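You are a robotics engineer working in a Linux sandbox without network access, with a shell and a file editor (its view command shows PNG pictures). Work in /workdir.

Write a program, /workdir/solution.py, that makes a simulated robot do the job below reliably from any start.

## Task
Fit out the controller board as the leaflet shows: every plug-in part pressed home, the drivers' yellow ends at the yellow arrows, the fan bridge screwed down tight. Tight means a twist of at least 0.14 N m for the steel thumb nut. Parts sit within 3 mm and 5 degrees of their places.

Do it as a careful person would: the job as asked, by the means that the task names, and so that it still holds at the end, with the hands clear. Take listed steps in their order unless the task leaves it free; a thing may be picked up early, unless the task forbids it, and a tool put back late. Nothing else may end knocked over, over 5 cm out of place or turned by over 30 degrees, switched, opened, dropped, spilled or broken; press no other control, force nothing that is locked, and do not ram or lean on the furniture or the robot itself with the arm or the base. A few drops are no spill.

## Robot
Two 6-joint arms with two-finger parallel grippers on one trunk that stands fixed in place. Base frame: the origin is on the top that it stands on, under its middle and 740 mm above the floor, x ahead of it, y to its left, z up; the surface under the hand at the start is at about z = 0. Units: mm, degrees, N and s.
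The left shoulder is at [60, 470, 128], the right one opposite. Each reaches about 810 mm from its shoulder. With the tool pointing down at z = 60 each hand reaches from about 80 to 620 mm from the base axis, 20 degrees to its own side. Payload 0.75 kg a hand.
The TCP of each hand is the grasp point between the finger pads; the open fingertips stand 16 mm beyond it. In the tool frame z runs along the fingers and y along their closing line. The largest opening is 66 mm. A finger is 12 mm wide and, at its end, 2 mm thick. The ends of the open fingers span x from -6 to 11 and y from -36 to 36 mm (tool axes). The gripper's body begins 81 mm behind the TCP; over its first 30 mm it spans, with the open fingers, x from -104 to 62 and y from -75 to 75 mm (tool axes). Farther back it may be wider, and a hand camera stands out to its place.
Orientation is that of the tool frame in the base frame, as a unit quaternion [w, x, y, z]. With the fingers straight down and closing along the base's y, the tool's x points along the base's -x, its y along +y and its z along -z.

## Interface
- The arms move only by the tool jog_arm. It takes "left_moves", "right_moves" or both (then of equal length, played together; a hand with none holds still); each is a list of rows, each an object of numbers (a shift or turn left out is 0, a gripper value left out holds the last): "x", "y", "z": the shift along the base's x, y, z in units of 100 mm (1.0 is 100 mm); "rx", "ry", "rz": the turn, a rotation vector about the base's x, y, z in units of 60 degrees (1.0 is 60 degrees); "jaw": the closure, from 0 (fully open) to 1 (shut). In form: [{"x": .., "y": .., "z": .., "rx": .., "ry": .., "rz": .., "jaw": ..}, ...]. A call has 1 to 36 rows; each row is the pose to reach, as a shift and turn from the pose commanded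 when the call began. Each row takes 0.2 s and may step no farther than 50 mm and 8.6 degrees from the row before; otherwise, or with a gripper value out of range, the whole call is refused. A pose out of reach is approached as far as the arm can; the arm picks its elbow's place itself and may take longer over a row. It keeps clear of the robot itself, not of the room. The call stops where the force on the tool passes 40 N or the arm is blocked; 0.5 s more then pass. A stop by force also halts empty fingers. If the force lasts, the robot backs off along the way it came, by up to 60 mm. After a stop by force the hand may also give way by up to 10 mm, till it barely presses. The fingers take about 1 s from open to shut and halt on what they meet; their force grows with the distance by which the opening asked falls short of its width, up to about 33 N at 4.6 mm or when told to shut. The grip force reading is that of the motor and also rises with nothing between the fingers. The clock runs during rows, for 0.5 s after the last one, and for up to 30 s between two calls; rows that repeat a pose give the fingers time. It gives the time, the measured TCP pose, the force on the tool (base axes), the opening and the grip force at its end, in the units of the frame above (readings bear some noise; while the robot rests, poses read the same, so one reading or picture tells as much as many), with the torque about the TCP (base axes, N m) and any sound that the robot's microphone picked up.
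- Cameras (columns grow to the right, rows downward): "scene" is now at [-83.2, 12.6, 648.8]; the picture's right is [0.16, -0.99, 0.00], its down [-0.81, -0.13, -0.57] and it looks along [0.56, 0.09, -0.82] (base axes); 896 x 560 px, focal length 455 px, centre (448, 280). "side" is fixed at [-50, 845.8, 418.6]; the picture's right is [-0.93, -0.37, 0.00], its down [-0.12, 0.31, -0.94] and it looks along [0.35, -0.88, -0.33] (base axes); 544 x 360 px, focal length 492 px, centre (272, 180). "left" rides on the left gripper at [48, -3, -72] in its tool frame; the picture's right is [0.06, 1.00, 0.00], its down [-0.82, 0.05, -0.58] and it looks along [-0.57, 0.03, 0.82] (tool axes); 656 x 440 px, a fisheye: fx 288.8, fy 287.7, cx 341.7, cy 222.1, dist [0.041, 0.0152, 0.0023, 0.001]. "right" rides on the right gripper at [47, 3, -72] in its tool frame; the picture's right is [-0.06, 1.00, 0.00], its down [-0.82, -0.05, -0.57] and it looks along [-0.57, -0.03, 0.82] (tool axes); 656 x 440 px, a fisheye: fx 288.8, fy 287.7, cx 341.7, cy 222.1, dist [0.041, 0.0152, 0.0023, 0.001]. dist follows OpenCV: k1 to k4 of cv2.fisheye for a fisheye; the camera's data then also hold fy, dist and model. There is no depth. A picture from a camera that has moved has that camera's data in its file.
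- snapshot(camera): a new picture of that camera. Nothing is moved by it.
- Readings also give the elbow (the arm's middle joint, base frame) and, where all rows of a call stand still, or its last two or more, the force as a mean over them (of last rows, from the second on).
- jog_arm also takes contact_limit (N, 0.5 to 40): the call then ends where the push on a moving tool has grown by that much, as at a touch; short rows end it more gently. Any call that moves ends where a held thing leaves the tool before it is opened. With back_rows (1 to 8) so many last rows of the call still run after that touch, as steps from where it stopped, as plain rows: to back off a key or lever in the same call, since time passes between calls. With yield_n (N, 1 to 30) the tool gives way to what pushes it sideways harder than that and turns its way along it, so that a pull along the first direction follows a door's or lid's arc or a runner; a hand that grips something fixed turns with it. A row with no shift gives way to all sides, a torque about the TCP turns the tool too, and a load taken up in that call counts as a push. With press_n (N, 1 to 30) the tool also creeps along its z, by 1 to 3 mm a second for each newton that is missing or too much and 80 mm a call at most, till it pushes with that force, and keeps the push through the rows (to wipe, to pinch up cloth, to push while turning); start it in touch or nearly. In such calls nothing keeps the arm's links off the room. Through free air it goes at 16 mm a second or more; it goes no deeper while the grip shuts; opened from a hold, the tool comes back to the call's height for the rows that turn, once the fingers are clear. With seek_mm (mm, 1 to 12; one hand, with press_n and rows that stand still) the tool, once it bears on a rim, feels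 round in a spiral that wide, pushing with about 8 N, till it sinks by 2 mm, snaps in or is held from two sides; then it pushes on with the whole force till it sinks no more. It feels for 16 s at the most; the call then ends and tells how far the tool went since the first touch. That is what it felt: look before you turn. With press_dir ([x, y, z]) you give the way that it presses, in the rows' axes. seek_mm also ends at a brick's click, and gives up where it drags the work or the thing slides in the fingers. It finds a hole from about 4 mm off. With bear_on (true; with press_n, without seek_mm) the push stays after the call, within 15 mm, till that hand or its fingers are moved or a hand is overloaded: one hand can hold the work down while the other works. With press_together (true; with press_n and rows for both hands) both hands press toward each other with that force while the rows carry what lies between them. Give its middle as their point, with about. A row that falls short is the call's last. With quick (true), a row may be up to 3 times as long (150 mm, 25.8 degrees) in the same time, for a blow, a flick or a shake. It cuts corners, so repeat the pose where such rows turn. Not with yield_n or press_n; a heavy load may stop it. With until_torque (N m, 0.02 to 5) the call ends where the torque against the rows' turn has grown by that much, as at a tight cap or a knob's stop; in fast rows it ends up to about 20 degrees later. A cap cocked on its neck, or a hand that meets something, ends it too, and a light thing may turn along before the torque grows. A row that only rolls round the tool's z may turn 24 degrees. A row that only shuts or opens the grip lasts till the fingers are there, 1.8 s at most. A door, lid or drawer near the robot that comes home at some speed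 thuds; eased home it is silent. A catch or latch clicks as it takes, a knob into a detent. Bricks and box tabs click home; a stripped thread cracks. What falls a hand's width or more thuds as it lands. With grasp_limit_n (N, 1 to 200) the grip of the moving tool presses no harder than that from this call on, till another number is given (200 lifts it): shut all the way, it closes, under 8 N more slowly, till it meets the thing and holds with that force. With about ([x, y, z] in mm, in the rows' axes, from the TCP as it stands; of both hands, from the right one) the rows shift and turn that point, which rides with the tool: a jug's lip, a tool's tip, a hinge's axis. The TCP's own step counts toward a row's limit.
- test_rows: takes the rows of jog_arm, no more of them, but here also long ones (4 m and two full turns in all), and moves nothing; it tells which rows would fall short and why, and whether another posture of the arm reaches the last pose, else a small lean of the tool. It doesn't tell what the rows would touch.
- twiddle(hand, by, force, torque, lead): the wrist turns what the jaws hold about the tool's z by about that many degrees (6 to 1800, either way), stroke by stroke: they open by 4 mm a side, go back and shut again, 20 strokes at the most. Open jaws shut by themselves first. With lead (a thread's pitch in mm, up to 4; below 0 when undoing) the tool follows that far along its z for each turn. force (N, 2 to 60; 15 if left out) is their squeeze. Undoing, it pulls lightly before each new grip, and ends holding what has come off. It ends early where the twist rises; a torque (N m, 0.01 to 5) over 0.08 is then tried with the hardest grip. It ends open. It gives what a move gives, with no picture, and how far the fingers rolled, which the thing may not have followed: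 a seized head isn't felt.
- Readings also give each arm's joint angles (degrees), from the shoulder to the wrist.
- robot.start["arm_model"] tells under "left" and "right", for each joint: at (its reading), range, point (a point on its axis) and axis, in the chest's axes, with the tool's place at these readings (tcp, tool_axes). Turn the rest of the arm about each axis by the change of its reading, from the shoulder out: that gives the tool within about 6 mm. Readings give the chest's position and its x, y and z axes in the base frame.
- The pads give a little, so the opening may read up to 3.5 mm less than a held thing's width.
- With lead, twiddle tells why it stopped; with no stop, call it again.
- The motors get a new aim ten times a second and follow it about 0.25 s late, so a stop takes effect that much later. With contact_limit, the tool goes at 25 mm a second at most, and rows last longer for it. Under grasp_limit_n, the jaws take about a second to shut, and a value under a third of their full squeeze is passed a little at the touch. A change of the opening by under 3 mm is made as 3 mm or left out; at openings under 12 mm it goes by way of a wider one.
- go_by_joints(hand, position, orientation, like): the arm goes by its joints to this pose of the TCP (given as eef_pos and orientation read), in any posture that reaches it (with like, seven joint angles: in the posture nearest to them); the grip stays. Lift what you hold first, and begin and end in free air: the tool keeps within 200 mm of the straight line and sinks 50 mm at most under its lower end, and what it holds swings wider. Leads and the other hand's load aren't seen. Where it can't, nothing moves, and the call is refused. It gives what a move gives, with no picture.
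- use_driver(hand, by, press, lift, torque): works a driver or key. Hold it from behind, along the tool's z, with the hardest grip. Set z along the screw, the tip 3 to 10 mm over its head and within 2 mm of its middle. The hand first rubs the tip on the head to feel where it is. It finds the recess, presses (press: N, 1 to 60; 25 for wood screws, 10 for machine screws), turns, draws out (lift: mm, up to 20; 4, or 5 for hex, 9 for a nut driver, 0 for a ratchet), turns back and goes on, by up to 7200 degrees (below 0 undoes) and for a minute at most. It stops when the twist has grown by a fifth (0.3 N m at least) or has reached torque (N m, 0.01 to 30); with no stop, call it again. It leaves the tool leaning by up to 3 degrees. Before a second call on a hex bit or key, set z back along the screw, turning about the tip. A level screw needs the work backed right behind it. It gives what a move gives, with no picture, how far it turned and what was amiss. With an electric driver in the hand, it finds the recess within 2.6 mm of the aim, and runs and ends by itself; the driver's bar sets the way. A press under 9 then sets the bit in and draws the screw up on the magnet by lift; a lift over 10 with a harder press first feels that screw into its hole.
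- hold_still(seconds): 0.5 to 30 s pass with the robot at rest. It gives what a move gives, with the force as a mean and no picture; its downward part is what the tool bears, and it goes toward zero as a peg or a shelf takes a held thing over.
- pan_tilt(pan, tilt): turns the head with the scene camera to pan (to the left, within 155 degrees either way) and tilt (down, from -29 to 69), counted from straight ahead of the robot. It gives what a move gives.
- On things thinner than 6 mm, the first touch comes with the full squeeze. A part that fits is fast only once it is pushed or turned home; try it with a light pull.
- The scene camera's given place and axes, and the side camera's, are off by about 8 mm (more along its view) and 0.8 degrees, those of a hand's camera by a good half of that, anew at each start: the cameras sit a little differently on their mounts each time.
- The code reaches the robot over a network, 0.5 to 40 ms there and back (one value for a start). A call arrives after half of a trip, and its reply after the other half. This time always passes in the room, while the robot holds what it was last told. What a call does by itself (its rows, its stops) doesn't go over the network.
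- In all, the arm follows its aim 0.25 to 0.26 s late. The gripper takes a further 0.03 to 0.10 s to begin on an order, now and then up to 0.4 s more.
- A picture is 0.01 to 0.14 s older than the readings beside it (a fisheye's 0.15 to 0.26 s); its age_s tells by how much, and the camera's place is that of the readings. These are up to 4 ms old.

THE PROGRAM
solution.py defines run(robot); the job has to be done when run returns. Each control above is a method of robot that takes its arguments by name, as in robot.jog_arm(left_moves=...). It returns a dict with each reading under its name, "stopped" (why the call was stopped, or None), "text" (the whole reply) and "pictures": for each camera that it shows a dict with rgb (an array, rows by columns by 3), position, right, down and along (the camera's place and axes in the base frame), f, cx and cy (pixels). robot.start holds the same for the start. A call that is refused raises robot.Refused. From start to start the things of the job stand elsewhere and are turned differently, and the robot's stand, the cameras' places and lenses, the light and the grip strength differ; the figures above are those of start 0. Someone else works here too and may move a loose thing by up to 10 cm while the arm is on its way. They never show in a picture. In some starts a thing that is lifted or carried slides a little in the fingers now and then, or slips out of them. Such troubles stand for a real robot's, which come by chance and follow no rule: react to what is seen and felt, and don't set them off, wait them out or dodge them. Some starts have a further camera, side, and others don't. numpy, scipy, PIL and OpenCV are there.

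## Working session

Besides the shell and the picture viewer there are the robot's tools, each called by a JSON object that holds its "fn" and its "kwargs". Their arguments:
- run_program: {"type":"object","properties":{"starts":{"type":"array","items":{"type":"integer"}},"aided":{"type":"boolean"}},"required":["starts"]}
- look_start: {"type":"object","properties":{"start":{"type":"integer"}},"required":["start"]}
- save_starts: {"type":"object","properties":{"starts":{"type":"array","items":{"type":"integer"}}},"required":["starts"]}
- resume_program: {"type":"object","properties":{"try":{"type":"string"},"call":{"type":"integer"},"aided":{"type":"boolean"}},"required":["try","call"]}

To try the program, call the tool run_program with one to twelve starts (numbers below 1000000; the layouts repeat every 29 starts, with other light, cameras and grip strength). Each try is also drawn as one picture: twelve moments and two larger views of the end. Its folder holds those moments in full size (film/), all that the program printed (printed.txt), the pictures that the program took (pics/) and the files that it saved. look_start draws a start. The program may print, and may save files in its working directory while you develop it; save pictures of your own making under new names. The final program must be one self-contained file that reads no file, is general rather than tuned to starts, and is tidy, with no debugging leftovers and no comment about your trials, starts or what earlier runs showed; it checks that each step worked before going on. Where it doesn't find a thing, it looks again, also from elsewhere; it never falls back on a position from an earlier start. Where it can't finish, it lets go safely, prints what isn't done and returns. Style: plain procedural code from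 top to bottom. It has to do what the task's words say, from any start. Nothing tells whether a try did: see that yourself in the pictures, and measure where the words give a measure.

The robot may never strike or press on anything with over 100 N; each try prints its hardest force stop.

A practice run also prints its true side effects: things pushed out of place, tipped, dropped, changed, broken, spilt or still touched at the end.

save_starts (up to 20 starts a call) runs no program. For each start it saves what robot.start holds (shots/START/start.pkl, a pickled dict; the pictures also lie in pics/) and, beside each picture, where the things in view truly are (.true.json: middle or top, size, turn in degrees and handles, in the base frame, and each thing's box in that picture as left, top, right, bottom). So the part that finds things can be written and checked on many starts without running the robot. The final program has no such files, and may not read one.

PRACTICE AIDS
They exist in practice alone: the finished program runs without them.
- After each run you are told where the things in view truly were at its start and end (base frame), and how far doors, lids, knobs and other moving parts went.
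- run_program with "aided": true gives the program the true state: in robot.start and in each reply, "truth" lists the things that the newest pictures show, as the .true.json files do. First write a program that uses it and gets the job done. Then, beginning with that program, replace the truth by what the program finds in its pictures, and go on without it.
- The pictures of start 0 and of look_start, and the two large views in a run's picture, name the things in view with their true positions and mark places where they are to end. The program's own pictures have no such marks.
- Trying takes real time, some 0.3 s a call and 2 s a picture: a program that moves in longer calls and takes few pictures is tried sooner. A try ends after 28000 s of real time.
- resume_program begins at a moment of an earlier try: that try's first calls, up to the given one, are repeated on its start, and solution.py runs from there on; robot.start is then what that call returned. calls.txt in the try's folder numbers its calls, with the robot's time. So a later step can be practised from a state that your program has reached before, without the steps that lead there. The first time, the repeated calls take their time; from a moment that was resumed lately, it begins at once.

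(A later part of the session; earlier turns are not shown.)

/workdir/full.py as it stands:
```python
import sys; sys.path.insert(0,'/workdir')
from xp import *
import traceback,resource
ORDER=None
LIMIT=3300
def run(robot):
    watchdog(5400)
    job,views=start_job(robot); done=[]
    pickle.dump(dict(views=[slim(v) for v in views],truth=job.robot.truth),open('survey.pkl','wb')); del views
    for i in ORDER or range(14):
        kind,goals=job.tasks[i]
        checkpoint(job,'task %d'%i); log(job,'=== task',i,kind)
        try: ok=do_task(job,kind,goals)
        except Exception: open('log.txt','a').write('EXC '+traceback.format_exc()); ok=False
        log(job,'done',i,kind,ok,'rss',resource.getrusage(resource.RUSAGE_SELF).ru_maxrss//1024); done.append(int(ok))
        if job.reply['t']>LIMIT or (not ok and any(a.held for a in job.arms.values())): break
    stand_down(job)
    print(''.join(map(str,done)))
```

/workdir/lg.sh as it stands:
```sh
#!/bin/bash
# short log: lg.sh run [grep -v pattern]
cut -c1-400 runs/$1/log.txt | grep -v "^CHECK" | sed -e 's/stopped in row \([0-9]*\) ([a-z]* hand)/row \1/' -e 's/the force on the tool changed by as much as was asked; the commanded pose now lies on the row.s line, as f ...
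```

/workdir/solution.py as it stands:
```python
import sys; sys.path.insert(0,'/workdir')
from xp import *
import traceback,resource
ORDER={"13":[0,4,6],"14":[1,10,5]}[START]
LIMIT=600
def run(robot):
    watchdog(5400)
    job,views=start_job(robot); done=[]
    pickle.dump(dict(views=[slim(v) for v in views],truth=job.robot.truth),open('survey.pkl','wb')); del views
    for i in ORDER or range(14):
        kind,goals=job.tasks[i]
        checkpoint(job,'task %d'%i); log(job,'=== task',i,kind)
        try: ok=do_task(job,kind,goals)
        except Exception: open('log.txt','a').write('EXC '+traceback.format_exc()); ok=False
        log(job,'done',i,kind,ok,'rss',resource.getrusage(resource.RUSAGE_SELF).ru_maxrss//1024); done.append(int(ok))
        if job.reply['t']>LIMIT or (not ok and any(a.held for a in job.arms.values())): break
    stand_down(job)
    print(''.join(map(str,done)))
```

```bash
cd /workdir && ./lg.sh 028_start14 "reach\|stock" 170 | cut -c1-190 | head -130; head -60 runs/028_start14/settle.txt
```

```text
55/62/27 === task 1 driver 
87/71/28 inspect driver trust 0.58 met 0.64 ok #1
87/71/30 plan left aside worth 1.18 hold 0.95 margin 3.0 slant 25 width 13.9 up [-0.41 -0.91 -0.12] 
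103/82/31 at grip [-0.99 0.48 -1.1 ] gap 22.7 F [1.0, -1.5, -0.1] 
104/83/31 shut 12.7 of 13.9 
113/89/31 lay down [177.45 28.05 7.6 ] up [ 0. -1. 0.] slant 0 [0.04 0.49 0.73] 
128/103/33 inspect driver trust -0.02 met 0.23 true [177.0, 19.0, 8.0] yaw 179.0 tilt 96, off [-3.6 -1.1 2.3] tilt 78 #4
142/115/35 search near [172. 29. 8.] [('driver', '0.46', 'ok')] 
154/124/36 inspect driver trust 0.52 met 0.59 ok #5
154/124/38 plan right worth 1.85 hold 0.64 margin 3.0 slant 9 width 20.4 up [-0. -1. -0.1] 
172/136/38 at grip [ 0.37 -0.61 0.57] gap 28.9 F [-1.0, -4.1, -1.6] 
173/137/38 shut 19.4 of 20.4 
178/141/39 meeting [210. -10. 115.] slants 29.0 76.0 worth 1.29 hold 1.00 
182/146/39 held right met 0.62 trust 0.37 gap 19.4 moved [-0.7 -0.2 0.8 0.4 0.5 0.2] true [201.0, -14.0, 116.0] yaw -39.0 tilt 76, off [-0.5 -0.4 0. ] tilt 76 #8
191/153/39 at grip [-0.12 -0.37 0.3 ] gap 18.9 F [0.0, 1.4, 0.8] 
192/154/39 shut 11.6 of 12.7 
REFUSED go_by_joints it found no way there; nothing moved
223/175/40 held left met 0.48 trust 0.22 gap 11.6 moved [-0.3 -0. 0. 0.5 0.3 -0.1] true [241.0, 5.0, 129.0] yaw -105.0 tilt 42, off [-0.1 0.1 -0.7] tilt 43 #11
223/175/40 goal slant 1 room 3.0 
226/178/41 probe 0.45 -> 0.48 [ 0.4 -0. -0.9 -0.2 -0.6 0.2] #12
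230/180/41 lined 10.1 [-0.4 -0.29 -0.27] 0.2 deg fix [-0.2 0.2 -0.3 0. 0. 0. ] 
230/181/41 probe 0.47 -> 0.49 [ 0.4 -0. -0.8 -0.2 -0.6 0.2] #13
237/186/41 lined 7.3 [0.8 0.45 0.09] 0.3 deg fix [ 0.1 -0.1 0.1 0. -0. 0. ] 
239/187/41 lowered to 2.1 [0.77 0.38 5.45] F [-0.1, 3.6, 4.9] 
252/188/41 stop left row 10: SANK [-0.3, 1.5, 1.1] 
252/189/41 sought [0.36 0.42 0.42] 
252/190/41 probe 0.46 -> 0.50 [ 0.7 -0.1 -1.7 -0.4 -0.5 0.2] #14
252/190/41 looked [ 0.22 -0.06 0.39] 
255/191/41 push 8 [0.25 0.25 0.25] F [-0.3, 1.6, 8.2] gap 11.6 
258/192/41 push 17 [ 0.28 0.33 -0.02] F [1.1, 1.6, 12.6] gap 11.6 
258/194/41 probe 0.48 -> 0.51 [ 0.7 -0.1 -2. -0.4 -0.7 0.2] #15
258/194/41 pushed [ 0.1 -0.1 -0.12] 
263/198/41 left true [321.0, 186.0, 27.0] yaw -90.0 tilt 0, off [-0.3 -0.2 0.4] tilt 0 
273/206/41 press 4 [-0.71 -0.73 0.4 ] F [1.8, -0.4, 11.7] 
276/207/41 press 16.8 [-0.6 -0.69 0.43] F [2.3, -2.0, 19.6] 
279/208/41 press 28 [-0.56 -0.6 0.43] F [3.0, -0.8, 30.6] 
279/210/41 eased 0.2 [-0.77 -1.09 0.31] F [-1.7, 3.6, 4.0] 
292/221/42 inspect driver trust 0.45 met 0.65 ok #16
292/222/42 SEAT driver felt 0.2 aside 0.0 up -0.1 turn 0.3 true [321.0, 186.0, 27.0] yaw -90.0 tilt 0, off [-0.4 -0.2 0.4] tilt 0 
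292/222/42 done 1 driver True rss 314 
292/222/42 === task 10 black plug 
300/231/43 inspect black plug trust 0.34 met 0.63 ok #17
300/231/52 plan right worth 1.84 hold 0.64 margin 3.0 slant 15 width 6.4 up [-0.02 -1. 0.01] 
324/242/52 at grip [-0.76 -0.37 0.83] gap 15.9 F [0.2, 0.4, -1.1] 
325/243/52 shut 5.4 of 6.4 
335/249/54 meeting [210. -10. 150.] slants 79.0 26.0 worth 1.30 hold 1.00 
339/254/54 held right met 0.53 trust 0.15 gap 5.4 moved [-0.1 0. 0.8 0.8 0.6 -0. ] true [205.0, -16.0, 153.0] yaw -130.0 tilt 27, off [-0.2 -0.5 0.2] tilt 25 #20
352/264/54 at grip [-1.35 -0.34 0.31] gap 18.1 F [1.3, -1.6, -0.1] 
353/265/54 shut 10.8 of 11.8 
377/282/56 held left met 0.57 trust 0.17 gap 10.8 moved [ 0.5 -0.1 -1.8 0.5 -3.1 0.4] true [242.0, 6.0, 130.0] yaw -14.0 tilt 42, off [-0.1 0.3 -0.2] tilt 43 #23
377/282/56 goal slant 3 room 3.0 
380/285/56 probe 0.44 -> 0.50 [-0. -0. 0.1 -0.8 0.3 0.1] #24
387/290/56 lined 12.1 [-0.61 -1.04 -1.16] 0.3 deg fix [ 0.2 -0.9 -1. 0.2 0.1 0. ] 
387/291/56 probe 0.36 -> 0.41 [-0.3 -0. 0.7 -0.7 0.5 0.3] #25
390/293/56 lined 9.299999999999999 [-0.2 0.07 -0.16] 0.1 deg fix [-0.1 -0.2 -0.1 0.1 0. 0. ] 
392/294/56 lowered to 4.1 [-0.59 -0.05 5.47] F [-0.7, 1.0, 2.1] 
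395/295/56 push 8 [-0.33 0.12 2.42] F [0.7, -0.4, 12.4] gap 10.8 
398/296/56 push 17 [-0.48 0.43 -0.32] F [2.8, -1.4, 20.8] gap 10.8 
398/298/56 probe 0.35 -> 0.44 [-0.2 -0.1 0.5 -0.7 0.5 0.4] #26
398/298/56 pushed [ 0.05 -0.53 -0.11] 
402/302/56 left true [241.0, 115.0, 25.0] yaw -89.0 tilt 1, off [-0.3 -0.2 -0.1] tilt 0 
413/310/57 press 4 [-0.66 -0.1 0.87] F [-1.2, 1.7, 14.5] 
416/311/57 press 16.8 [-0.78 0.12 0.82] F [1.9, -2.5, 21.1] 
418/312/57 press 28 [-0.69 0.15 0.86] F [2.1, 2.1, 28.8] 
419/314/57 eased 0.8 [-0.26 -0.82 0.63] F [-1.7, -0.6, -0.5] 
430/325/58 inspect black plug trust 0.04 met 0.42 ok #27
430/326/58 SEAT black plug felt 0.8 aside 0.3 up 0.3 turn 2.2 true [241.0, 115.0, 25.0] yaw -89.0 tilt 0, off [-0.3 0.1 0.2] tilt 2 
430/326/58 done 10 black plug True rss 314 
430/326/58 === task 5 red fuse 
439/335/58 inspect red fuse trust 0.58 met 0.83 ok #28
439/335/60 plan right worth 1.84 hold 0.75 margin 2.7 slant 1 width 19.0 up [ 1. -0.02 -0.02] 
454/346/60 at grip [ 0.04 0.02 -0.21] gap 24.8 F [-2.4, -3.8, -1.0] 
455/347/60 shut 17.8 of 19.0 
463/352/62 meeting [210. -10. 115.] slants 61.0 29.0 worth 1.18 hold 1.00 
468/359/62 held right met 0.67 trust 0.34 gap 17.8 moved [-0. -0. 0.4 0.7 3.2 0.3] true [203.0, -17.0, 117.0] yaw -143.0 tilt 29, off [ 0. -0.2 0. ] tilt 26 #31
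480/368/62 at grip [ 0.12 -0.4 0.15] gap 11.9 F [-0.7, 1.1, 0.0] 
481/369/62 shut 4.3 of 4.8 
503/387/63 held left met 0.71 trust 0.27 gap 4.1 moved [ 0.8 -0.1 -1.5 0.4 0.7 1. ] true [243.0, 7.0, 129.0] yaw -16.0 tilt 42, off [ 0.7 -1. -0.2] tilt 42 #34
503/387/63 goal slant 1 room 3.0 
506/390/63 probe 0.36 -> 0.38 [ 0.1 0. 0.2 -0.2 0.4 -0.1] #35
511/393/63 lined 10.8 [-0.01 -0.07 0.06] 0.3 deg fix [-0. 0.1 0. -0. 0. -0. ] 
511/394/64 probe 0.26 -> 0.29 [ 0.4 -0.1 -0.9 -0.2 0.2 0.3] #36
518/399/64 lined 8.0 [-0.16 0.71 -0.24] 0.2 deg fix [ 0.1 -0.2 -0.3 -0. -0. -0. ] 
520/400/64 lowered to 2.8 [-0.6 0.61 5. ] F [-0.6, -1.1, 8.3] 
537/401/64 stop left None [2.9, 6.3, 4.7] 
538/402/64 sought [-0.58 -0.04 2.81] 
538/403/64 probe 0.28 -> 0.32 [-0.5 -0.1 0.1 -0.1 -1.3 0.1] #37
538/403/64 looked [-0.1 -0.48 3.13] 
541/404/64 push 8 [-0.54 0.18 3.07] F [-1.4, 1.6, 20.5] gap 4.1 
543/405/64 push 17 [-0.89 0.2 2.51] F [0.2, 0.5, 22.9] gap 4.1 
546/406/64 push 26 [-0.69 0.49 0.03] F [3.3, -0.6, 27.3] gap 4.1 
547/408/64 probe 0.30 -> 0.29 [-0.1 -0. 0. -0.3 0.3 0.2] #38
547/408/64 pushed [-0.04 -0.38 -0.19] 
551/412/64 left true [279.0, 240.0, 25.0] yaw -90.0 tilt 1, off [-0.3 -0.2 -0.4] tilt 0 
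561/420/64 press 4 [-0.06 -0.14 0.87] F [0.0, -0.8, 11.9] 
564/421/64 press 16.8 [ 0.07 -0.19 0.79] F [1.4, 0.4, 22.9] 
567/422/64 press 28 [ 0.03 -0.21 0.86] F [4.0, -1.7, 33.5] 
567/424/64 eased 0.7 [ 0.66 -1.06 0.91] F [-0.8, -1.5, 5.6] 
580/436/65 inspect red fuse trust 0.21 met 0.59 ok #39
580/437/65 SEAT red fuse felt 0.7 aside 0.1 up 0.3 turn 0.8 true [279.0, 240.0, 25.0] yaw -90.0 tilt 0, off [-0.2 -0.3 -0.1] tilt 1 
580/437/65 done 5 red fuse True rss 314 
left 0 0.84 [-0.73  0.41 -0.03] dq [-0.09  0.07 -0.17  0.13 -0.02 -0.21] leads [-0.04 -0.88 -0.53  0.02  0.11 -0.09  0.21  0.89  0.34  0.31  0.2   0.06]
left 1 0.70 [-0.54  0.23 -0.38] dq [ 0.17  0.08 -0.09 -0.38  0.11  0.21] leads [ 0.01 -0.85 -0.57 -0.17  0.11  0.    0.18  0.89  0.37  0.14  0.2  -0.02]
left 2 0.57 [ 0.22 -0.52  0.09] dq [-0.06 -0.04  0.08  0.04 -0.01  0.13] leads [-0.01 -0.87 -0.55 -0.16  0.11  0.04  0.16  0.89  0.35  0.13  0.2   0.01]
left 0 1.63 [ 1.46 -0.68 -0.22] dq [ 0.03 -0.24  0.34  0.09 -0.06 -0.26] leads [-0.01 -0.87 -0.55 -0.16  0.11  0.04  0.16  0.89  0.35  0.13  0.2   0.01]
left 1 1.70 [ 1.25 -1.07 -0.41] dq [-0.03 -0.31  0.4   0.05 -0.12 -0.01] leads [-0.02 -1.02 -0.43 -0.14  0.07  0.03  0.16  1.04  0.45  0.14  0.23  0.01]
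left 2 1.69 [-0.31  0.49 -1.59] dq [ 0.06 -0.12 -0.15 -0.03  0.23 -0.05] leads [-0.01 -1.06 -0.46 -0.15  0.12  0.03  0.15  1.06  0.43  0.13  0.19  0.01]
right 0 1.21 [ 0.63 -0.92 -0.47] dq [-0.03 -0.13  0.14 -0.18 -0.32 -0.14] leads [-0.11 -1.41 -0.35  0.01 -0.14 -0.03  0.14  1.05  0.43  0.2   0.08  0.15]
right 1 0.79 [-0.26  0.12 -0.73] dq [-0.02  0.   -0.17  0.14  0.25 -0.19] leads [-0.11 -1.41 -0.42  0.07 -0.05 -0.11  0.15  1.04  0.41  0.14  0.04  0.22]
right 2 1.11 [0.59 0.8  0.51] dq [ 0.06  0.01  0.12 -0.22  0.09 -0.06] leads [-0.11 -1.41 -0.36  0.01 -0.01 -0.13  0.15  1.04  0.36  0.08  0.08  0.23]
right 0 2.51 [-1.99  1.5   0.24] dq [ 0.29 -0.1   0.25 -0.05 -0.03  0.06] leads [-0.1  -1.41 -0.29 -0.05 -0.07 -0.09  0.16  1.04  0.4   0.13  0.03  0.21]
right 1 2.27 [-1.76  0.2  -1.42] dq [ 0.18 -0.11 -0.11  0.05  0.16  0.  ] leads [-0.06 -1.45 -0.32 -0.04 -0.03 -0.09  0.2   1.07  0.39  0.12  0.01  0.21]
right 2 1.24 [-0.27 -0.8  -0.9 ] dq [ 0.01 -0.02 -0.16 -0.01  0.02  0.21] leads [-0.06 -1.46 -0.36 -0.04 -0.02 -0.09  0.2   1.07  0.43  0.12  0.01  0.21]
left 0 1.52 [-0.93  1.15 -0.36] dq [-0.18  0.12 -0.23 -0.23 -0.13 -0.1 ] leads [-0.1  -0.9  -0.37 -0.18  0.1  -0.    0.16  0.9   0.47  0.19  0.09  0.03]
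left 1 0.65 [0.14 0.55 0.32] dq [-0.05  0.12 -0.02 -0.37  0.04  0.39] leads [-0.12 -0.85 -0.38 -0.32  0.12  0.16  0.17  0.91  0.48  0.22  0.09 -0.1 ]
left 2 1.26 [ 0.95  0.19 -0.8 ] dq [ 0.15 -0.15 -0.05  0.3  -0.13 -0.63] leads [-0.08 -0.9  -0.38 -0.23  0.06 -0.01  0.16  0.9   0.48  0.2   0.04 -0.23]
left 0 0.50 [ 0.34 -0.22  0.28] dq [ 0.12  0.06  0.03  0.17  0.19 -0.08] leads [-0.06 -0.95 -0.37 -0.41  0.06  0.04  0.18  0.95  0.47  0.04  0.04 -0.26]
left 0 3.39 [-2.25  1.78 -1.82] dq [ 0.04  0.03 -0.44 -0.21 -0.01  0.38] leads [-0.01 -1.21 -0.43  0.06 -0.08  0.17  0.17  1.07  0.33  0.21  0.01 -0.25]
left 1 0.57 [-0.4  -0.29 -0.27] dq [ 0.03  0.01 -0.08 -0.2   0.11  0.14] leads [ 0.01 -1.2  -0.46 -0.01 -0.08  0.23  0.17  1.07  0.35  0.23  0.01 -0.25]
left 0 0.76 [0.66 0.32 0.21] dq [ 0.07 -0.07  0.16  0.06 -0.18 -0.1 ] leads [ 0.01 -1.23 -0.42  0.01 -0.14  0.18  0.17  1.06  0.39  0.22  0.04 -0.21]
left 1 1.89 [ 0.05 -0.81  1.7 ] dq [ 0.02  0.25 -0.01 -0.21  0.07 -0.03] leads [ 0.02 -1.11 -0.42 -0.08 -0.12  0.18  0.18  0.96  0.39  0.15  0.03 -0.21]
left 2 0.90 [ 0.78  0.44 -0.1 ] dq [ 0.05 -0.06  0.06  0.16 -0.03 -0.17] leads [ 0.02 -1.13 -0.42 -0.05 -0.13  0.14  0.18  0.95  0.39  0.13  0.02 -0.18]
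left 3 0.83 [ 0.7   0.45 -0.01] dq [ 0.    0.01 -0.02  0.25  0.06 -0.27] leads [ 0.02 -1.12 -0.42  0.02 -0.12  0.09  0.18  0.95  0.39  0.18  0.01 -0.16]
left 0 1.19 [0.83 0.19 0.84] dq [ 0.11  0.08  0.06 -0.01 -0.02 -0.01] leads [ 0.06 -1.08 -0.4   0.07 -0.12  0.04  0.15  0.96  0.39  0.22  0.02 -0.14]
left 1 1.00 [-0.31 -0.92 -0.25] dq [-0.07 -0.07  0.05 -0.11  0.06 -0.05] leads [ 0.04 -1.1  -0.38  0.07 -0.12  0.04  0.14  0.95  0.39  0.22  0.02 -0.14]
right 0 1.71 [-0.22 -1.25  1.14] dq [-0.02  0.2  -0.11 -0.1  -0.23 -0.11] leads [-0.02 -0.98 -0.39 -0.13 -0.03  0.01  0.19  0.83  0.45  0.17  0.14  0.16]
right 1 0.79 [ 0.01  0.2  -0.76] dq [-0.04  0.03 -0.2   0.12  0.34  0.05] leads [-0.02 -0.96 -0.48 -0.08  0.08  0.03  0.19  0.83  0.53  0.17  0.09  0.15]
right 2 0.59 [-0.51  0.19 -0.22] dq [ 0.1   0.01 -0.05 -0.06  0.07  0.07] leads [ 0.02 -0.96 -0.49 -0.11  0.12  0.05  0.17  0.83  0.54  0.14  0.12  0.16]
right 0 0.78 [ 0.17  0.55 -0.52] dq [ 0.06 -0.15  0.17 -0.08 -0.02 -0.03] leads [ 0.02 -0.96 -0.49 -0.11  0.12  0.05  0.17  0.83  0.54  0.14  0.12  0.16]
right 1 0.62 [ 0.2   0.3  -0.51] dq [-0.04 -0.12  0.09  0.08  0.01 -0.1 ] leads [ 0.   -1.01 -0.47 -0.09  0.12  0.03  0.16  0.89  0.56  0.13  0.12  0.18]
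right 2 1.72 [-0.76 -0.6  -1.43] dq [ 0.08 -0.22  0.02 -0.08 -0.13 -0.02] leads [ 0.02 -1.08 -0.46 -0.11  0.12  0.02  0.14  0.94  0.56  0.11  0.12  0.19]
left 0 2.21 [ 1.5   1.22 -1.07] dq [ 0.17 -0.16  0.14  0.16 -0.35  0.18] leads [ 0.15 -1.19 -0.48  0.1  -0.17 -0.02  0.16  0.96  0.47  0.15  0.15 -0.09]
left 1 1.73 [-1.27 -0.88 -0.76] dq [-0.15 -0.08 -0.05 -0.08  0.16  0.11] leads [ 0.08 -1.23 -0.49  0.07 -0.11  0.02  0.16  0.99  0.46  0.12  0.12 -0.08]
left 2 1.52 [ 0.62 -1.36  0.31] dq [-0.12 -0.11  0.24  0.28  0.18 -0.12] leads [ 0.03 -1.26 -0.39  0.15 -0.04 -0.01  0.2   1.02  0.36  0.06  0.19 -0.09]
left 0 1.72 [-0.84  1.36  0.63] dq [ 0.    0.34 -0.41 -0.07  0.06 -0.  ] leads [ 0.05 -1.28 -0.39  0.12  0.    0.01  0.19  1.03  0.37  0.04  0.22 -0.11]
left 1 1.97 [-1.08  1.48  0.71] dq [-0.01  0.3  -0.31 -0.05 -0.1  -0.06] leads [ 0.05 -1.17 -0.47  0.11 -0.02  0.01  0.19  1.1   0.43  0.05  0.21 -0.11]
left 2 0.77 [ 0.41 -0.54  0.36] dq [ 0.04 -0.03  0.08 -0.07  0.08 -0.14] leads [ 0.05 -1.18 -0.46  0.1   0.   -0.02  0.19  1.1   0.42  0.05  0.2  -0.09]
left 0 4.13 [-0.32 -1.47  3.84] dq [-0.03  0.49  0.1  -0.22 -0.04  0.2 ] leads [-0.03 -1.35 -0.24  0.02 -0.02  0.06  0.17  1.02  0.39  0.1   0.2  -0.05]
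left 1 1.57 [-0.28  0.65  1.4 ] dq [ 0.05  0.33 -0.2  -0.09  0.01  0.12] leads [-0.01 -1.21 -0.31 -0.01 -0.02  0.11  0.15  1.04  0.37  0.11  0.19 -0.03]
left 2 1.34 [0.14 0.41 1.27] dq [-0.04  0.26 -0.13  0.17  0.02 -0.24] leads [-0.02 -1.11 -0.36  0.04 -0.02  0.04  0.15  1.06  0.42  0.1   0.19 -0.05]
left 3 1.37 [0.02 0.72 1.16] dq [-0.02  0.24 -0.12  0.13 -0.07 -0.2 ] leads [-0.02 -1.03 -0.4   0.1  -0.02 -0.04  0.15  1.07  0.44  0.15  0.19  0.01]
left 0 0.61 [ 0.3   0.27 -0.46] dq [ 0.03 -0.09  0.04  0.06 -0.05 -0.18] leads [-0.02 -1.14 -0.36  0.04 -0.01 -0.04  0.15  1.06  0.43  0.09  0.19 -0.04]
left 1 0.27 [-0.2   0.07 -0.16] dq [-0.05 -0.06  0.05  0.07 -0.1  -0.02] leads [-0.03 -1.17 -0.35  0.05 -0.03 -0.05  0.15  1.08  0.43  0.09  0.2  -0.03]
left 0 1.10 [-0.81  0.48  0.56] dq [-0.04  0.12 -0.07 -0.07 -0.15  0.  ] leads [-0.04 -1.1  -0.38  0.02 -0.09 -0.05  0.14  1.1   0.43  0.09  0.2  -0.03]
left 1 2.53 [ 2.   -1.24 -0.91] dq [ 0.23 -0.38  0.39 -0.14  0.05  0.38] leads [ 0.03 -1.24 -0.24 -0.02 -0.07 -0.05  0.11  1.07  0.37  0.11  0.2  -0.03]
right 0 0.68 [-0.19 -0.59 -0.28] dq [-0.06  0.01 -0.07  0.08 -0.05 -0.12] leads [ 0.   -0.99 -0.52  0.07 -0.   -0.07  0.13  0.91  0.45  0.1   0.15  0.23]
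right 1 1.32 [0.5  0.3  1.19] dq [ 0.01  0.06  0.14 -0.09 -0.11  0.02] leads [ 0.01 -0.99 -0.47  0.03 -0.04 -0.06  0.13  0.91  0.42  0.1   0.16  0.23]
right 2 0.83 [-0.05 -0.33 -0.76] dq [ 0.   -0.1   0.02 -0.05 -0.05 -0.01] leads [ 0.01 -1.04 -0.46  0.01 -0.05 -0.06  0.13  0.9   0.43  0.12  0.17  0.23]
right 0 0.67 [ 0.42 -0.52 -0.04] dq [-0.07 -0.06  0.1  -0.02 -0.16  0.08] leads [ 0.01 -1.12 -0.46  0.01 -0.02 -0.06  0.13  0.97  0.43  0.11  0.16  0.23]
right 1 0.80 [ 0.65 -0.4   0.24] dq [-0.07  0.    0.05 -0.04 -0.06 -0.08] leads [-0.02 -1.12 -0.45  0.01 -0.03 -0.1   0.13  0.97  0.44  0.11  0.16  0.2 ]
right 2 0.22 [-0.03 -0.04  0.21] dq [-0.09  0.05 -0.03  0.22  0.02 -0.13] leads [-0.05 -1.12 -0.46  0.07 -0.03 -0.13  0.13  0.97  0.44  0.08  0.16  0.22]
left 0 3.63 [-1.2   0.99 -3.29] dq [-0.05 -0.15 -0.29 -0.18  0.05 -0.01] leads [-0.03 -1.14 -0.54 -0.12  0.07  0.13  0.1   1.03  0.38  0.07  0.18 -0.03]
left 1 1.36 [1.3  0.41 0.01] dq [ 0.06 -0.07  0.11  0.25 -0.18 -0.37] leads [-0.   -1.18 -0.49  0.   -0.02  0.13  0.1   1.06  0.37 -0.03  0.11 -0.03]
left 2 0.90 [ 0.12 -0.87  0.18] dq [-0.07 -0.08  0.1   0.2   0.09 -0.29] leads [-0.03 -1.2  -0.45  0.06  0.01  0.02  0.08  1.08  0.41  0.01  0.09  0.01]
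left 0 2.97 [-0.54  1.91 -2.21] dq [ 0.03  0.01 -0.32 -0.16 -0.1  -0.1 ] leads [-0.06 -1.22 -0.43  0.08  0.01 -0.05  0.09  1.09  0.42  0.02  0.09  0.04]
left 1 0.78 [-0.09  0.55 -0.55] dq [ 0.05 -0.02 -0.01 -0.18 -0.12  0.08] leads [-0.04 -1.22 -0.44  0.03 -0.01 -0.04  0.1   1.09  0.42  0.06  0.11  0.03]
left 2 0.44 [-0.08  0.31 -0.3 ] dq [ 0.1   0.03 -0.06 -0.3   0.02  0.15] leads [-0.02 -1.22 -0.44 -0.04 -0.01  0.03  0.12  1.09  0.42  0.11  0.11  0.09]
left 0 1.09 [-0.64  0.58 -0.67] dq [-0.03  0.01 -0.17  0.03  0.07 -0.07] leads [-0.04 -0.84 -0.5   0.06  0.07 -0.02  0.11  1.05  0.42  0.1   0.1   0.1 ]
left 1 1.68 [ 0.92 -0.82  1.14] dq [-0.07  0.01  0.25  0.16 -0.13 -0.17] leads [-0.07 -0.84 -0.38  0.14  0.02 -0.1   0.13  1.05  0.33  0.15  0.06  0.15]
left 2 0.09 [-0.01 -0.07  0.06] dq [ 0.12 -0.05  0.08 -0.24 -0.11  0.4 ] leads [-0.04 -0.84 -0.36  0.07 -0.01  0.01  0.11  1.05  0.34  0.11  0.08  0.08]
left 0 0.88 [-0.44 -0.57  0.51] dq [-0.02  0.    0.12 -0.19 -0.19  0.02] leads [-0.04 -0.84 -0.33  0.01 -0.06  0.02  0.11  1.05  0.36  0.15  0.1   0.09]
```

```bash
cd /workdir && cp full.py solution.py
```

```text
(no output)
```

{"fn": "run_program", "kwargs": {"starts": [0,1,2,3,4,6,7,8], "aided": true}}

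```text
start 0: the program ran to its end; ended at 3465 s after 2384 calls; force stops 1, the hardest at 48 N; side effects: none; picture: runs/029_start0/film.png
truly, at the start (base frame, mm): fan bridge middle [429.0, 150.0, 23.0], turned -89.0 degrees; stepper driver middle [298.0, 346.0, 14.0], turned -98.0 degrees; stepper driver middle [275.0, 280.0, 8.0], turned -161.0 degrees; stepper driver middle [380.0, 398.0, 12.0], turned 53.0 degrees; stepper driver middle [369.0, 265.0, 12.0], turned -160.0 degrees; red fuse middle [90.0, 152.0, 3.0], turned -57.0 degrees; blue fuse middle [235.0, -28.0, 3.0], turned -123.0 degrees; grey relay middle [196.0, 174.0, 12.0], turned 133.0 degrees; memory stick middle [349.0, -62.0, 28.0], turned -74.0 degrees; green terminal plug middle [192.0, 109.0, 6.0], turned 38.0 degrees; orange terminal plug middle [85.0, 38.0, 6.0], turned -32.0 degrees; black terminal plug middle [384.0, 23.0, 11.0], turned 121.0 degrees; steel thumb nut middle [209.0, 351.0, 13.0], turned -161.0 degrees; steel thumb nut middle [383.0, 322.0, 7.0], turned -32.0 degrees; driver holder middle [290.0, 348.0, 6.0], turned -90.0 degrees; red scrap tray middle [295.0, 472.0, 12.0], turned -90.0 degrees
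truly, at the end (base frame, mm): fan bridge middle [320.0, 170.0, 59.0], turned -90.0 degrees; stepper driver middle [321.0, 218.0, 28.0], turned -90.0 degrees; stepper driver middle [321.0, 186.0, 28.0], turned -90.0 degrees; stepper driver middle [379.0, 398.0, 11.0], turned 53.0 degrees; stepper driver middle [321.0, 154.0, 28.0], turned -90.0 degrees; red fuse middle [279.0, 240.0, 26.0], turned -90.0 degrees; blue fuse middle [279.0, 196.0, 25.0], turned -90.0 degrees; grey relay middle [278.0, 149.0, 32.0], turned -90.0 degrees; memory stick middle [279.0, 99.0, 37.0], turned -90.0 degrees; green terminal plug middle [241.0, 225.0, 25.0], turned -89.0 degrees; orange terminal plug middle [85.0, 38.0, 6.0], turned -32.0 degrees; black terminal plug middle [241.0, 115.0, 25.0], turned 90.0 degrees; steel thumb nut middle [321.0, 90.0, 60.0], turned -176.0 degrees; steel thumb nut middle [321.0, 250.0, 61.0], turned -21.0 degrees; driver holder middle [289.0, 348.0, 6.0], turned -90.0 degrees; red scrap tray middle [295.0, 472.0, 12.0], turned -90.0 degrees
11101110101111

start 1: the program ran to its end; ended at 2640 s after 1843 calls; force stops 0; side effects: none; picture: runs/029_start1/film.png
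truly, at the start (base frame, mm): fan bridge middle [422.0, 173.0, 23.0], turned 85.0 degrees; stepper driver middle [316.0, 340.0, 14.0], turned -158.0 degrees; stepper driver middle [97.0, 223.0, 12.0], turned 127.0 degrees; stepper driver middle [395.0, 363.0, 12.0], turned -7.0 degrees; stepper driver middle [344.0, 292.0, 12.0], turned -91.0 degrees; red fuse middle [423.0, 31.0, 3.0], turned -165.0 degrees; blue fuse middle [164.0, 169.0, 3.0], turned 81.0 degrees; grey relay middle [408.0, -65.0, 8.0], turned -76.0 degrees; memory stick middle [268.0, -34.0, 28.0], turned -90.0 degrees; green terminal plug middle [312.0, 56.0, 6.0], turned -74.0 degrees; orange terminal plug middle [244.0, 20.0, 12.0], turned -7.0 degrees; black terminal plug middle [368.0, 23.0, 11.0], turned -94.0 degrees; steel thumb nut middle [476.0, 336.0, 7.0], turned -36.0 degrees; steel thumb nut middle [277.0, 300.0, 13.0], turned 25.0 degrees; red scrap tray middle [295.0, 472.0, 12.0], turned -90.0 degrees; driver holder middle [290.0, 348.0, 6.0], turned -90.0 degrees
truly, at the end (base frame, mm): fan bridge middle [321.0, 171.0, 59.0], turned 90.0 degrees; stepper driver middle [321.0, 218.0, 27.0], turned -90.0 degrees; stepper driver middle [321.0, 122.0, 27.0], turned -90.0 degrees; stepper driver middle [321.0, 154.0, 27.0], turned -90.0 degrees; stepper driver middle [321.0, 186.0, 27.0], turned -90.0 degrees; red fuse middle [279.0, 240.0, 25.0], turned 90.0 degrees; blue fuse middle [279.0, 196.0, 25.0], turned -90.0 degrees; grey relay middle [279.0, 148.0, 31.0], turned 90.0 degrees; memory stick middle [279.0, 100.0, 35.0], turned -91.0 degrees; green terminal plug middle [241.0, 225.0, 25.0], turned 90.0 degrees; orange terminal plug middle [241.0, 170.0, 25.0],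 turned 91.0 degrees; black terminal plug middle [241.0, 115.0, 25.0], turned -89.0 degrees; steel thumb nut middle [321.0, 90.0, 60.0], turned -147.0 degrees; steel thumb nut middle [321.0, 250.0, 61.0], turned -129.0 degrees; driver holder middle [290.0, 348.0, 6.0], turned -90.0 degrees; red scrap tray middle [295.0, 472.0, 12.0], turned -90.0 degrees
11111111111111

start 2: the program ran to its end; ended at 3118 s after 2292 calls; force stops 0; side effects: none; picture: runs/029_start2/film.png
truly, at the start (base frame, mm): fan bridge middle [421.0, 161.0, 23.0], turned -90.0 degrees; stepper driver middle [240.0, 371.0, 18.0], turned -91.0 degrees; stepper driver middle [239.0, 319.0, 18.0], turned -91.0 degrees; stepper driver middle [290.0, 370.0, 18.0], turned -91.0 degrees; stepper driver middle [333.0, 351.0, 10.0], turned -1.0 degrees; red fuse middle [120.0, 204.0, 3.0], turned 81.0 degrees; blue fuse middle [362.0, 110.0, 3.0], turned 84.0 degrees; grey relay middle [445.0, 7.0, 8.0], turned 161.0 degrees; memory stick middle [208.0, -58.0, 28.0], turned -77.0 degrees; green terminal plug middle [337.0, 19.0, 6.0], turned -109.0 degrees; orange terminal plug middle [183.0, -29.0, 12.0], turned 147.0 degrees; black terminal plug middle [333.0, 59.0, 5.0], turned 140.0 degrees; steel thumb nut middle [361.0, 253.0, 7.0], turned 51.0 degrees; steel thumb nut middle [403.0, 301.0, 7.0], turned 65.0 degrees; driver holder middle [240.0, 345.0, 6.0], turned -91.0 degrees; black thumb nut middle [280.0, 630.0, 94.0], turned -90.0 degrees
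truly, at the end (base frame, mm): fan bridge middle [322.0, 170.0, 59.0], turned -90.0 degrees; stepper driver middle [321.0, 186.0, 27.0], turned -90.0 degrees; stepper driver middle [321.0, 218.0, 27.0], turned -90.0 degrees; stepper driver middle [321.0, 154.0, 27.0], turned -90.0 degrees; stepper driver middle [321.0, 122.0, 27.0], turned -90.0 degrees; red fuse middle [279.0, 240.0, 25.0], turned -90.0 degrees; blue fuse middle [279.0, 196.0, 26.0], turned 90.0 degrees; grey relay middle [285.0, 149.0, 36.0], turned -89.0 degrees; memory stick middle [279.0, 100.0, 35.0], turned -90.0 degrees; green terminal plug middle [241.0, 225.0, 25.0], turned -89.0 degrees; orange terminal plug middle [241.0, 170.0, 25.0], turned 90.0 degrees; black terminal plug middle [241.0, 115.0, 25.0], turned -90.0 degrees; steel thumb nut middle [321.0, 250.0, 61.0], turned -73.0 degrees; steel thumb nut middle [321.0, 90.0, 60.0], turned 169.0 degrees; red scrap tray middle [295.0, 472.0, 12.0], turned -90.0 degrees; driver holder middle [238.0, 346.0, 6.0], turned -91.0 degrees
11111101111111

start 3: the program ran to its end; ended at 2604 s after 1791 calls; force stops 0; side effects: none; picture: runs/029_start3/film.png
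truly, at the start (base frame, mm): fan bridge middle [443.0, 157.0, 23.0], turned -82.0 degrees; stepper driver middle [290.0, 374.0, 18.0], turned -90.0 degrees; stepper driver middle [299.0, 289.0, 10.0], turned -99.0 degrees; stepper driver middle [340.0, 374.0, 18.0], turned -90.0 degrees; stepper driver middle [486.0, 304.0, 12.0], turned -42.0 degrees; red fuse middle [366.0, 197.0, 3.0], turned 78.0 degrees; blue fuse middle [243.0, -64.0, 5.0], turned 21.0 degrees; grey relay middle [167.0, 233.0, 8.0], turned -173.0 degrees; memory stick middle [169.0, -55.0, 28.0], turned -74.0 degrees; green terminal plug middle [97.0, -21.0, 12.0], turned 92.0 degrees; orange terminal plug middle [217.0, -17.0, 12.0], turned -175.0 degrees; black terminal plug middle [246.0, 36.0, 11.0], turned -77.0 degrees; steel thumb nut middle [369.0, 240.0, 7.0], turned 40.0 degrees; steel thumb nut middle [89.0, 272.0, 7.0], turned 99.0 degrees; driver holder middle [290.0, 348.0, 6.0], turned -90.0 degrees; red scrap tray middle [295.0, 472.0, 12.0], turned -90.0 degrees
truly, at the end (base frame, mm): fan bridge middle [321.0, 169.0, 59.0], turned -90.0 degrees; stepper driver middle [321.0, 186.0, 27.0], turned -90.0 degrees; stepper driver middle [321.0, 154.0, 27.0], turned -90.0 degrees; stepper driver middle [321.0, 218.0, 28.0], turned -90.0 degrees; stepper driver middle [321.0, 122.0, 27.0], turned -90.0 degrees; red fuse middle [279.0, 240.0, 25.0], turned 90.0 degrees; blue fuse middle [279.0, 196.0, 25.0], turned -90.0 degrees; grey relay middle [279.0, 148.0, 31.0], turned 90.0 degrees; memory stick middle [279.0, 100.0, 35.0], turned -91.0 degrees; green terminal plug middle [241.0, 225.0, 25.0], turned -89.0 degrees; orange terminal plug middle [241.0, 170.0, 25.0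], turned 90.0 degrees; black terminal plug middle [241.0, 115.0, 25.0], turned 90.0 degrees; steel thumb nut middle [321.0, 250.0, 61.0], turned 18.0 degrees; steel thumb nut middle [321.0, 90.0, 60.0], turned 26.0 degrees; driver holder middle [290.0, 348.0, 6.0], turned -90.0 degrees; red scrap tray middle [295.0, 472.0, 12.0], turned -90.0 degrees
11111111111111

start 4: the program ran to its end; ended at 2985 s after 2130 calls; force stops 0; side effects: none; picture: runs/029_start4/film.png
truly, at the start (base frame, mm): fan bridge middle [399.0, 69.0, 19.0], turned 99.0 degrees; stepper driver middle [300.0, 348.0, 14.0], turned -92.0 degrees; stepper driver middle [247.0, 300.0, 14.0], turned 170.0 degrees; stepper driver middle [381.0, 362.0, 12.0], turned -22.0 degrees; stepper driver middle [419.0, 312.0, 12.0], turned 87.0 degrees; red fuse middle [146.0, 330.0, 3.0], turned 146.0 degrees; blue fuse middle [182.0, 218.0, 3.0], turned 121.0 degrees; grey relay middle [223.0, 51.0, 9.0], turned 179.0 degrees; memory stick middle [268.0, -34.0, 28.0], turned -90.0 degrees; green terminal plug middle [318.0, 56.0, 7.0], turned 9.0 degrees; orange terminal plug middle [300.0, -65.0, 10.0], turned 28.0 degrees; black terminal plug middle [414.0, -52.0, 5.0], turned 13.0 degrees; steel thumb nut middle [74.0, 254.0, 7.0], turned -135.0 degrees; steel thumb nut middle [124.0, 125.0, 7.0], turned 44.0 degrees; black thumb nut middle [280.0, 630.0, 94.0], turned -90.0 degrees; motor pinion middle [280.0, 595.0, 60.0], turned to 0.0 degrees (shut 0.0, open 360.0)
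truly, at the end (base frame, mm): fan bridge middle [321.0, 170.0, 59.0], turned 90.0 degrees; stepper driver middle [321.0, 122.0, 27.0], turned -90.0 degrees; stepper driver middle [321.0, 218.0, 27.0], turned -90.0 degrees; stepper driver middle [321.0, 186.0, 27.0], turned -90.0 degrees; stepper driver middle [321.0, 154.0, 27.0], turned -90.0 degrees; red fuse middle [279.0, 240.0, 25.0], turned 90.0 degrees; blue fuse middle [279.0, 196.0, 25.0], turned -90.0 degrees; grey relay middle [279.0, 148.0, 31.0], turned 90.0 degrees; memory stick middle [279.0, 100.0, 35.0], turned -91.0 degrees; green terminal plug middle [241.0, 225.0, 25.0], turned -89.0 degrees; orange terminal plug middle [241.0, 170.0, 25.0], turned -89.0 degrees; black terminal plug middle [241.0, 115.0, 25.0], turned 89.0 degrees; steel thumb nut middle [321.0, 90.0, 60.0], turned -174.0 degrees; steel thumb nut middle [321.0, 250.0, 61.0], turned 79.0 degrees; driver holder middle [290.0, 348.0, 6.0], turned -90.0 degrees; red scrap tray middle [295.0, 472.0, 12.0], turned -90.0 degrees
truly, parts that move: motor pinion turns from 0 (shut) to 360 (open) degrees: 0 at the start, 0 to 0 on the way, 0 at the end
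11111111111111

start 6: the program ran to its end; ended at 2770 s after 1943 calls; force stops 0; side effects: none; picture: runs/029_start6/film.png
truly, at the start (base frame, mm): fan bridge middle [397.0, 148.0, 22.0], turned -110.0 degrees; stepper driver middle [202.0, 389.0, 13.0], turned -162.0 degrees; stepper driver middle [165.0, 205.0, 12.0], turned 179.0 degrees; stepper driver middle [356.0, 352.0, 14.0], turned -162.0 degrees; stepper driver middle [374.0, 292.0, 11.0], turned -85.0 degrees; red fuse middle [417.0, -91.0, 3.0], turned -101.0 degrees; blue fuse middle [200.0, -84.0, 3.0], turned -177.0 degrees; grey relay middle [155.0, 53.0, 8.0], turned 176.0 degrees; memory stick middle [268.0, -34.0, 28.0], turned -90.0 degrees; green terminal plug middle [302.0, 55.0, 6.0], turned -105.0 degrees; orange terminal plug middle [266.0, -81.0, 6.0], turned -128.0 degrees; black terminal plug middle [348.0, -39.0, 11.0], turned 102.0 degrees; steel thumb nut middle [145.0, 188.0, 7.0], turned -176.0 degrees; steel thumb nut middle [107.0, 44.0, 7.0], turned 75.0 degrees; plug holder middle [290.0, -8.0, 8.0], turned -90.0 degrees; yellow towel middle [247.0, -194.0, 19.0], its own corners [[304.0, -247.0, 1.0], [344.0, -173.0, 1.0], [125.0, -161.0, 1.0], [178.0, -324.0, 1.0]], 27% lying open
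truly, at the end (base frame, mm): fan bridge middle [321.0, 171.0, 59.0], turned -90.0 degrees; stepper driver middle [201.0, 389.0, 13.0], turned -164.0 degrees; stepper driver middle [321.0, 186.0, 28.0], turned -89.0 degrees; stepper driver middle [321.0, 218.0, 27.0], turned -90.0 degrees; stepper driver middle [321.0, 122.0, 27.0], turned -90.0 degrees; red fuse middle [279.0, 240.0, 25.0], turned -90.0 degrees; blue fuse middle [279.0, 196.0, 25.0], turned 90.0 degrees; grey relay middle [278.0, 149.0, 32.0], turned -90.0 degrees; memory stick middle [279.0, 100.0, 35.0], turned -89.0 degrees; green terminal plug middle [241.0, 225.0, 25.0], turned 90.0 degrees; orange terminal plug middle [241.0, 170.0, 25.0], turned 91.0 degrees; black terminal plug middle [241.0, 115.0, 25.0], turned -88.0 degrees; steel thumb nut middle [321.0, 250.0, 61.0], turned -129.0 degrees; steel thumb nut middle [321.0, 90.0, 60.0], turned -45.0 degrees; driver holder middle [289.0, 349.0, 6.0], turned -90.0 degrees; red scrap tray middle [295.0, 472.0, 12.0], turned -90.0 degrees
11011111111111

start 7: the program ran to its end; ended at 3491 s after 2704 calls; force stops 0; side effects: none; picture: runs/029_start7/film.png
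truly, at the start (base frame, mm): fan bridge middle [446.0, 249.0, 23.0], turned -96.0 degrees; stepper driver middle [330.0, 365.0, 14.0], turned -19.0 degrees; stepper driver middle [324.0, 296.0, 12.0], turned 35.0 degrees; stepper driver middle [390.0, 373.0, 12.0], turned 12.0 degrees; stepper driver middle [369.0, 268.0, 8.0], turned 179.0 degrees; red fuse middle [384.0, 202.0, 3.0], turned -17.0 degrees; blue fuse middle [146.0, 196.0, 3.0], turned 11.0 degrees; grey relay middle [431.0, -35.0, 8.0], turned 1.0 degrees; memory stick middle [268.0, -34.0, 28.0], turned -90.0 degrees; green terminal plug middle [315.0, 48.0, 10.0], turned 71.0 degrees; orange terminal plug middle [289.0, -93.0, 6.0], turned -63.0 degrees; black terminal plug middle [485.0, 7.0, 5.0], turned 12.0 degrees; steel thumb nut middle [368.0, 162.0, 11.0], turned 140.0 degrees; steel thumb nut middle [128.0, 70.0, 7.0], turned 26.0 degrees; driver holder middle [301.0, 353.0, 6.0], turned -87.0 degrees; red scrap tray middle [295.0, 472.0, 12.0], turned -90.0 degrees
truly, at the end (base frame, mm): fan bridge middle [357.0, 188.0, 29.0], turned -93.0 degrees; stepper driver middle [321.0, 154.0, 27.0], turned -90.0 degrees; stepper driver middle [321.0, 122.0, 28.0], turned -89.0 degrees; stepper driver middle [321.0, 218.0, 28.0], turned -90.0 degrees; stepper driver middle [321.0, 186.0, 27.0], turned -89.0 degrees; red fuse middle [279.0, 240.0, 25.0], turned -90.0 degrees; blue fuse middle [279.0, 196.0, 25.0], turned -90.0 degrees; grey relay middle [279.0, 148.0, 31.0], turned 90.0 degrees; memory stick middle [279.0, 100.0, 35.0], turned -90.0 degrees; green terminal plug middle [241.0, 225.0, 25.0], turned -89.0 degrees; orange terminal plug middle [222.0, -93.0, 6.0], turned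 157.0 degrees; black terminal plug middle [241.0, 115.0, 25.0], turned 90.0 degrees; steel thumb nut middle [367.0, 162.0, 11.0], turned 140.0 degrees; steel thumb nut middle [321.0, 250.0, 60.0], turned -68.0 degrees; driver holder middle [301.0, 353.0, 6.0], turned -87.0 degrees; red scrap tray middle [295.0, 472.0, 12.0], turned -90.0 degrees
1111111110101

start 8: the program ran to its end; ended at 2828 s after 1934 calls; force stops 0; side effects: none; picture: runs/029_start8/film.png
truly, at the start (base frame, mm): fan bridge middle [404.0, 206.0, 22.0], turned 90.0 degrees; stepper driver middle [288.0, 364.0, 18.0], turned -99.0 degrees; stepper driver middle [218.0, 283.0, 8.0], turned 91.0 degrees; stepper driver middle [338.0, 356.0, 18.0], turned -99.0 degrees; stepper driver middle [373.0, 323.0, 12.0], turned -14.0 degrees; red fuse middle [115.0, -49.0, 3.0], turned -112.0 degrees; blue fuse middle [126.0, 114.0, 3.0], turned -155.0 degrees; grey relay middle [117.0, 186.0, 8.0], turned 112.0 degrees; memory stick middle [268.0, -34.0, 28.0], turned -90.0 degrees; green terminal plug middle [215.0, -3.0, 12.0], turned 125.0 degrees; orange terminal plug middle [284.0, -86.0, 6.0], turned 145.0 degrees; black terminal plug middle [359.0, 39.0, 11.0], turned 115.0 degrees; steel thumb nut middle [134.0, 296.0, 7.0], turned 168.0 degrees; steel thumb nut middle [192.0, 171.0, 8.0], turned 110.0 degrees; driver holder middle [284.0, 339.0, 6.0], turned -99.0 degrees; yellow towel middle [247.0, -194.0, 19.0], its own corners [[304.0, -247.0, 1.0], [344.0, -173.0, 1.0], [125.0, -161.0, 1.0], [178.0, -324.0, 1.0]], 27% lying open
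truly, at the end (base frame, mm): fan bridge middle [320.0, 170.0, 59.0], turned 90.0 degrees; stepper driver middle [321.0, 186.0, 27.0], turned -90.0 degrees; stepper driver middle [321.0, 122.0, 27.0], turned -89.0 degrees; stepper driver middle [321.0, 218.0, 27.0], turned -90.0 degrees; stepper driver middle [321.0, 154.0, 27.0], turned -90.0 degrees; red fuse middle [279.0, 240.0, 25.0], turned 90.0 degrees; blue fuse middle [279.0, 196.0, 25.0], turned -90.0 degrees; grey relay middle [279.0, 148.0, 31.0], turned 90.0 degrees; memory stick middle [279.0, 100.0, 35.0], turned -90.0 degrees; green terminal plug middle [241.0, 225.0, 25.0], turned -89.0 degrees; orange terminal plug middle [241.0, 170.0, 25.0], turned 91.0 degrees; black terminal plug middle [241.0, 115.0, 25.0], turned 92.0 degrees; steel thumb nut middle [321.0, 90.0, 60.0], turned -5.0 degrees; steel thumb nut middle [321.0, 250.0, 61.0], turned 10.0 degrees; driver holder middle [283.0, 339.0, 6.0], turned -99.0 degrees; red scrap tray middle [295.0, 472.0, 12.0], turned -90.0 degrees
11111111111111
```

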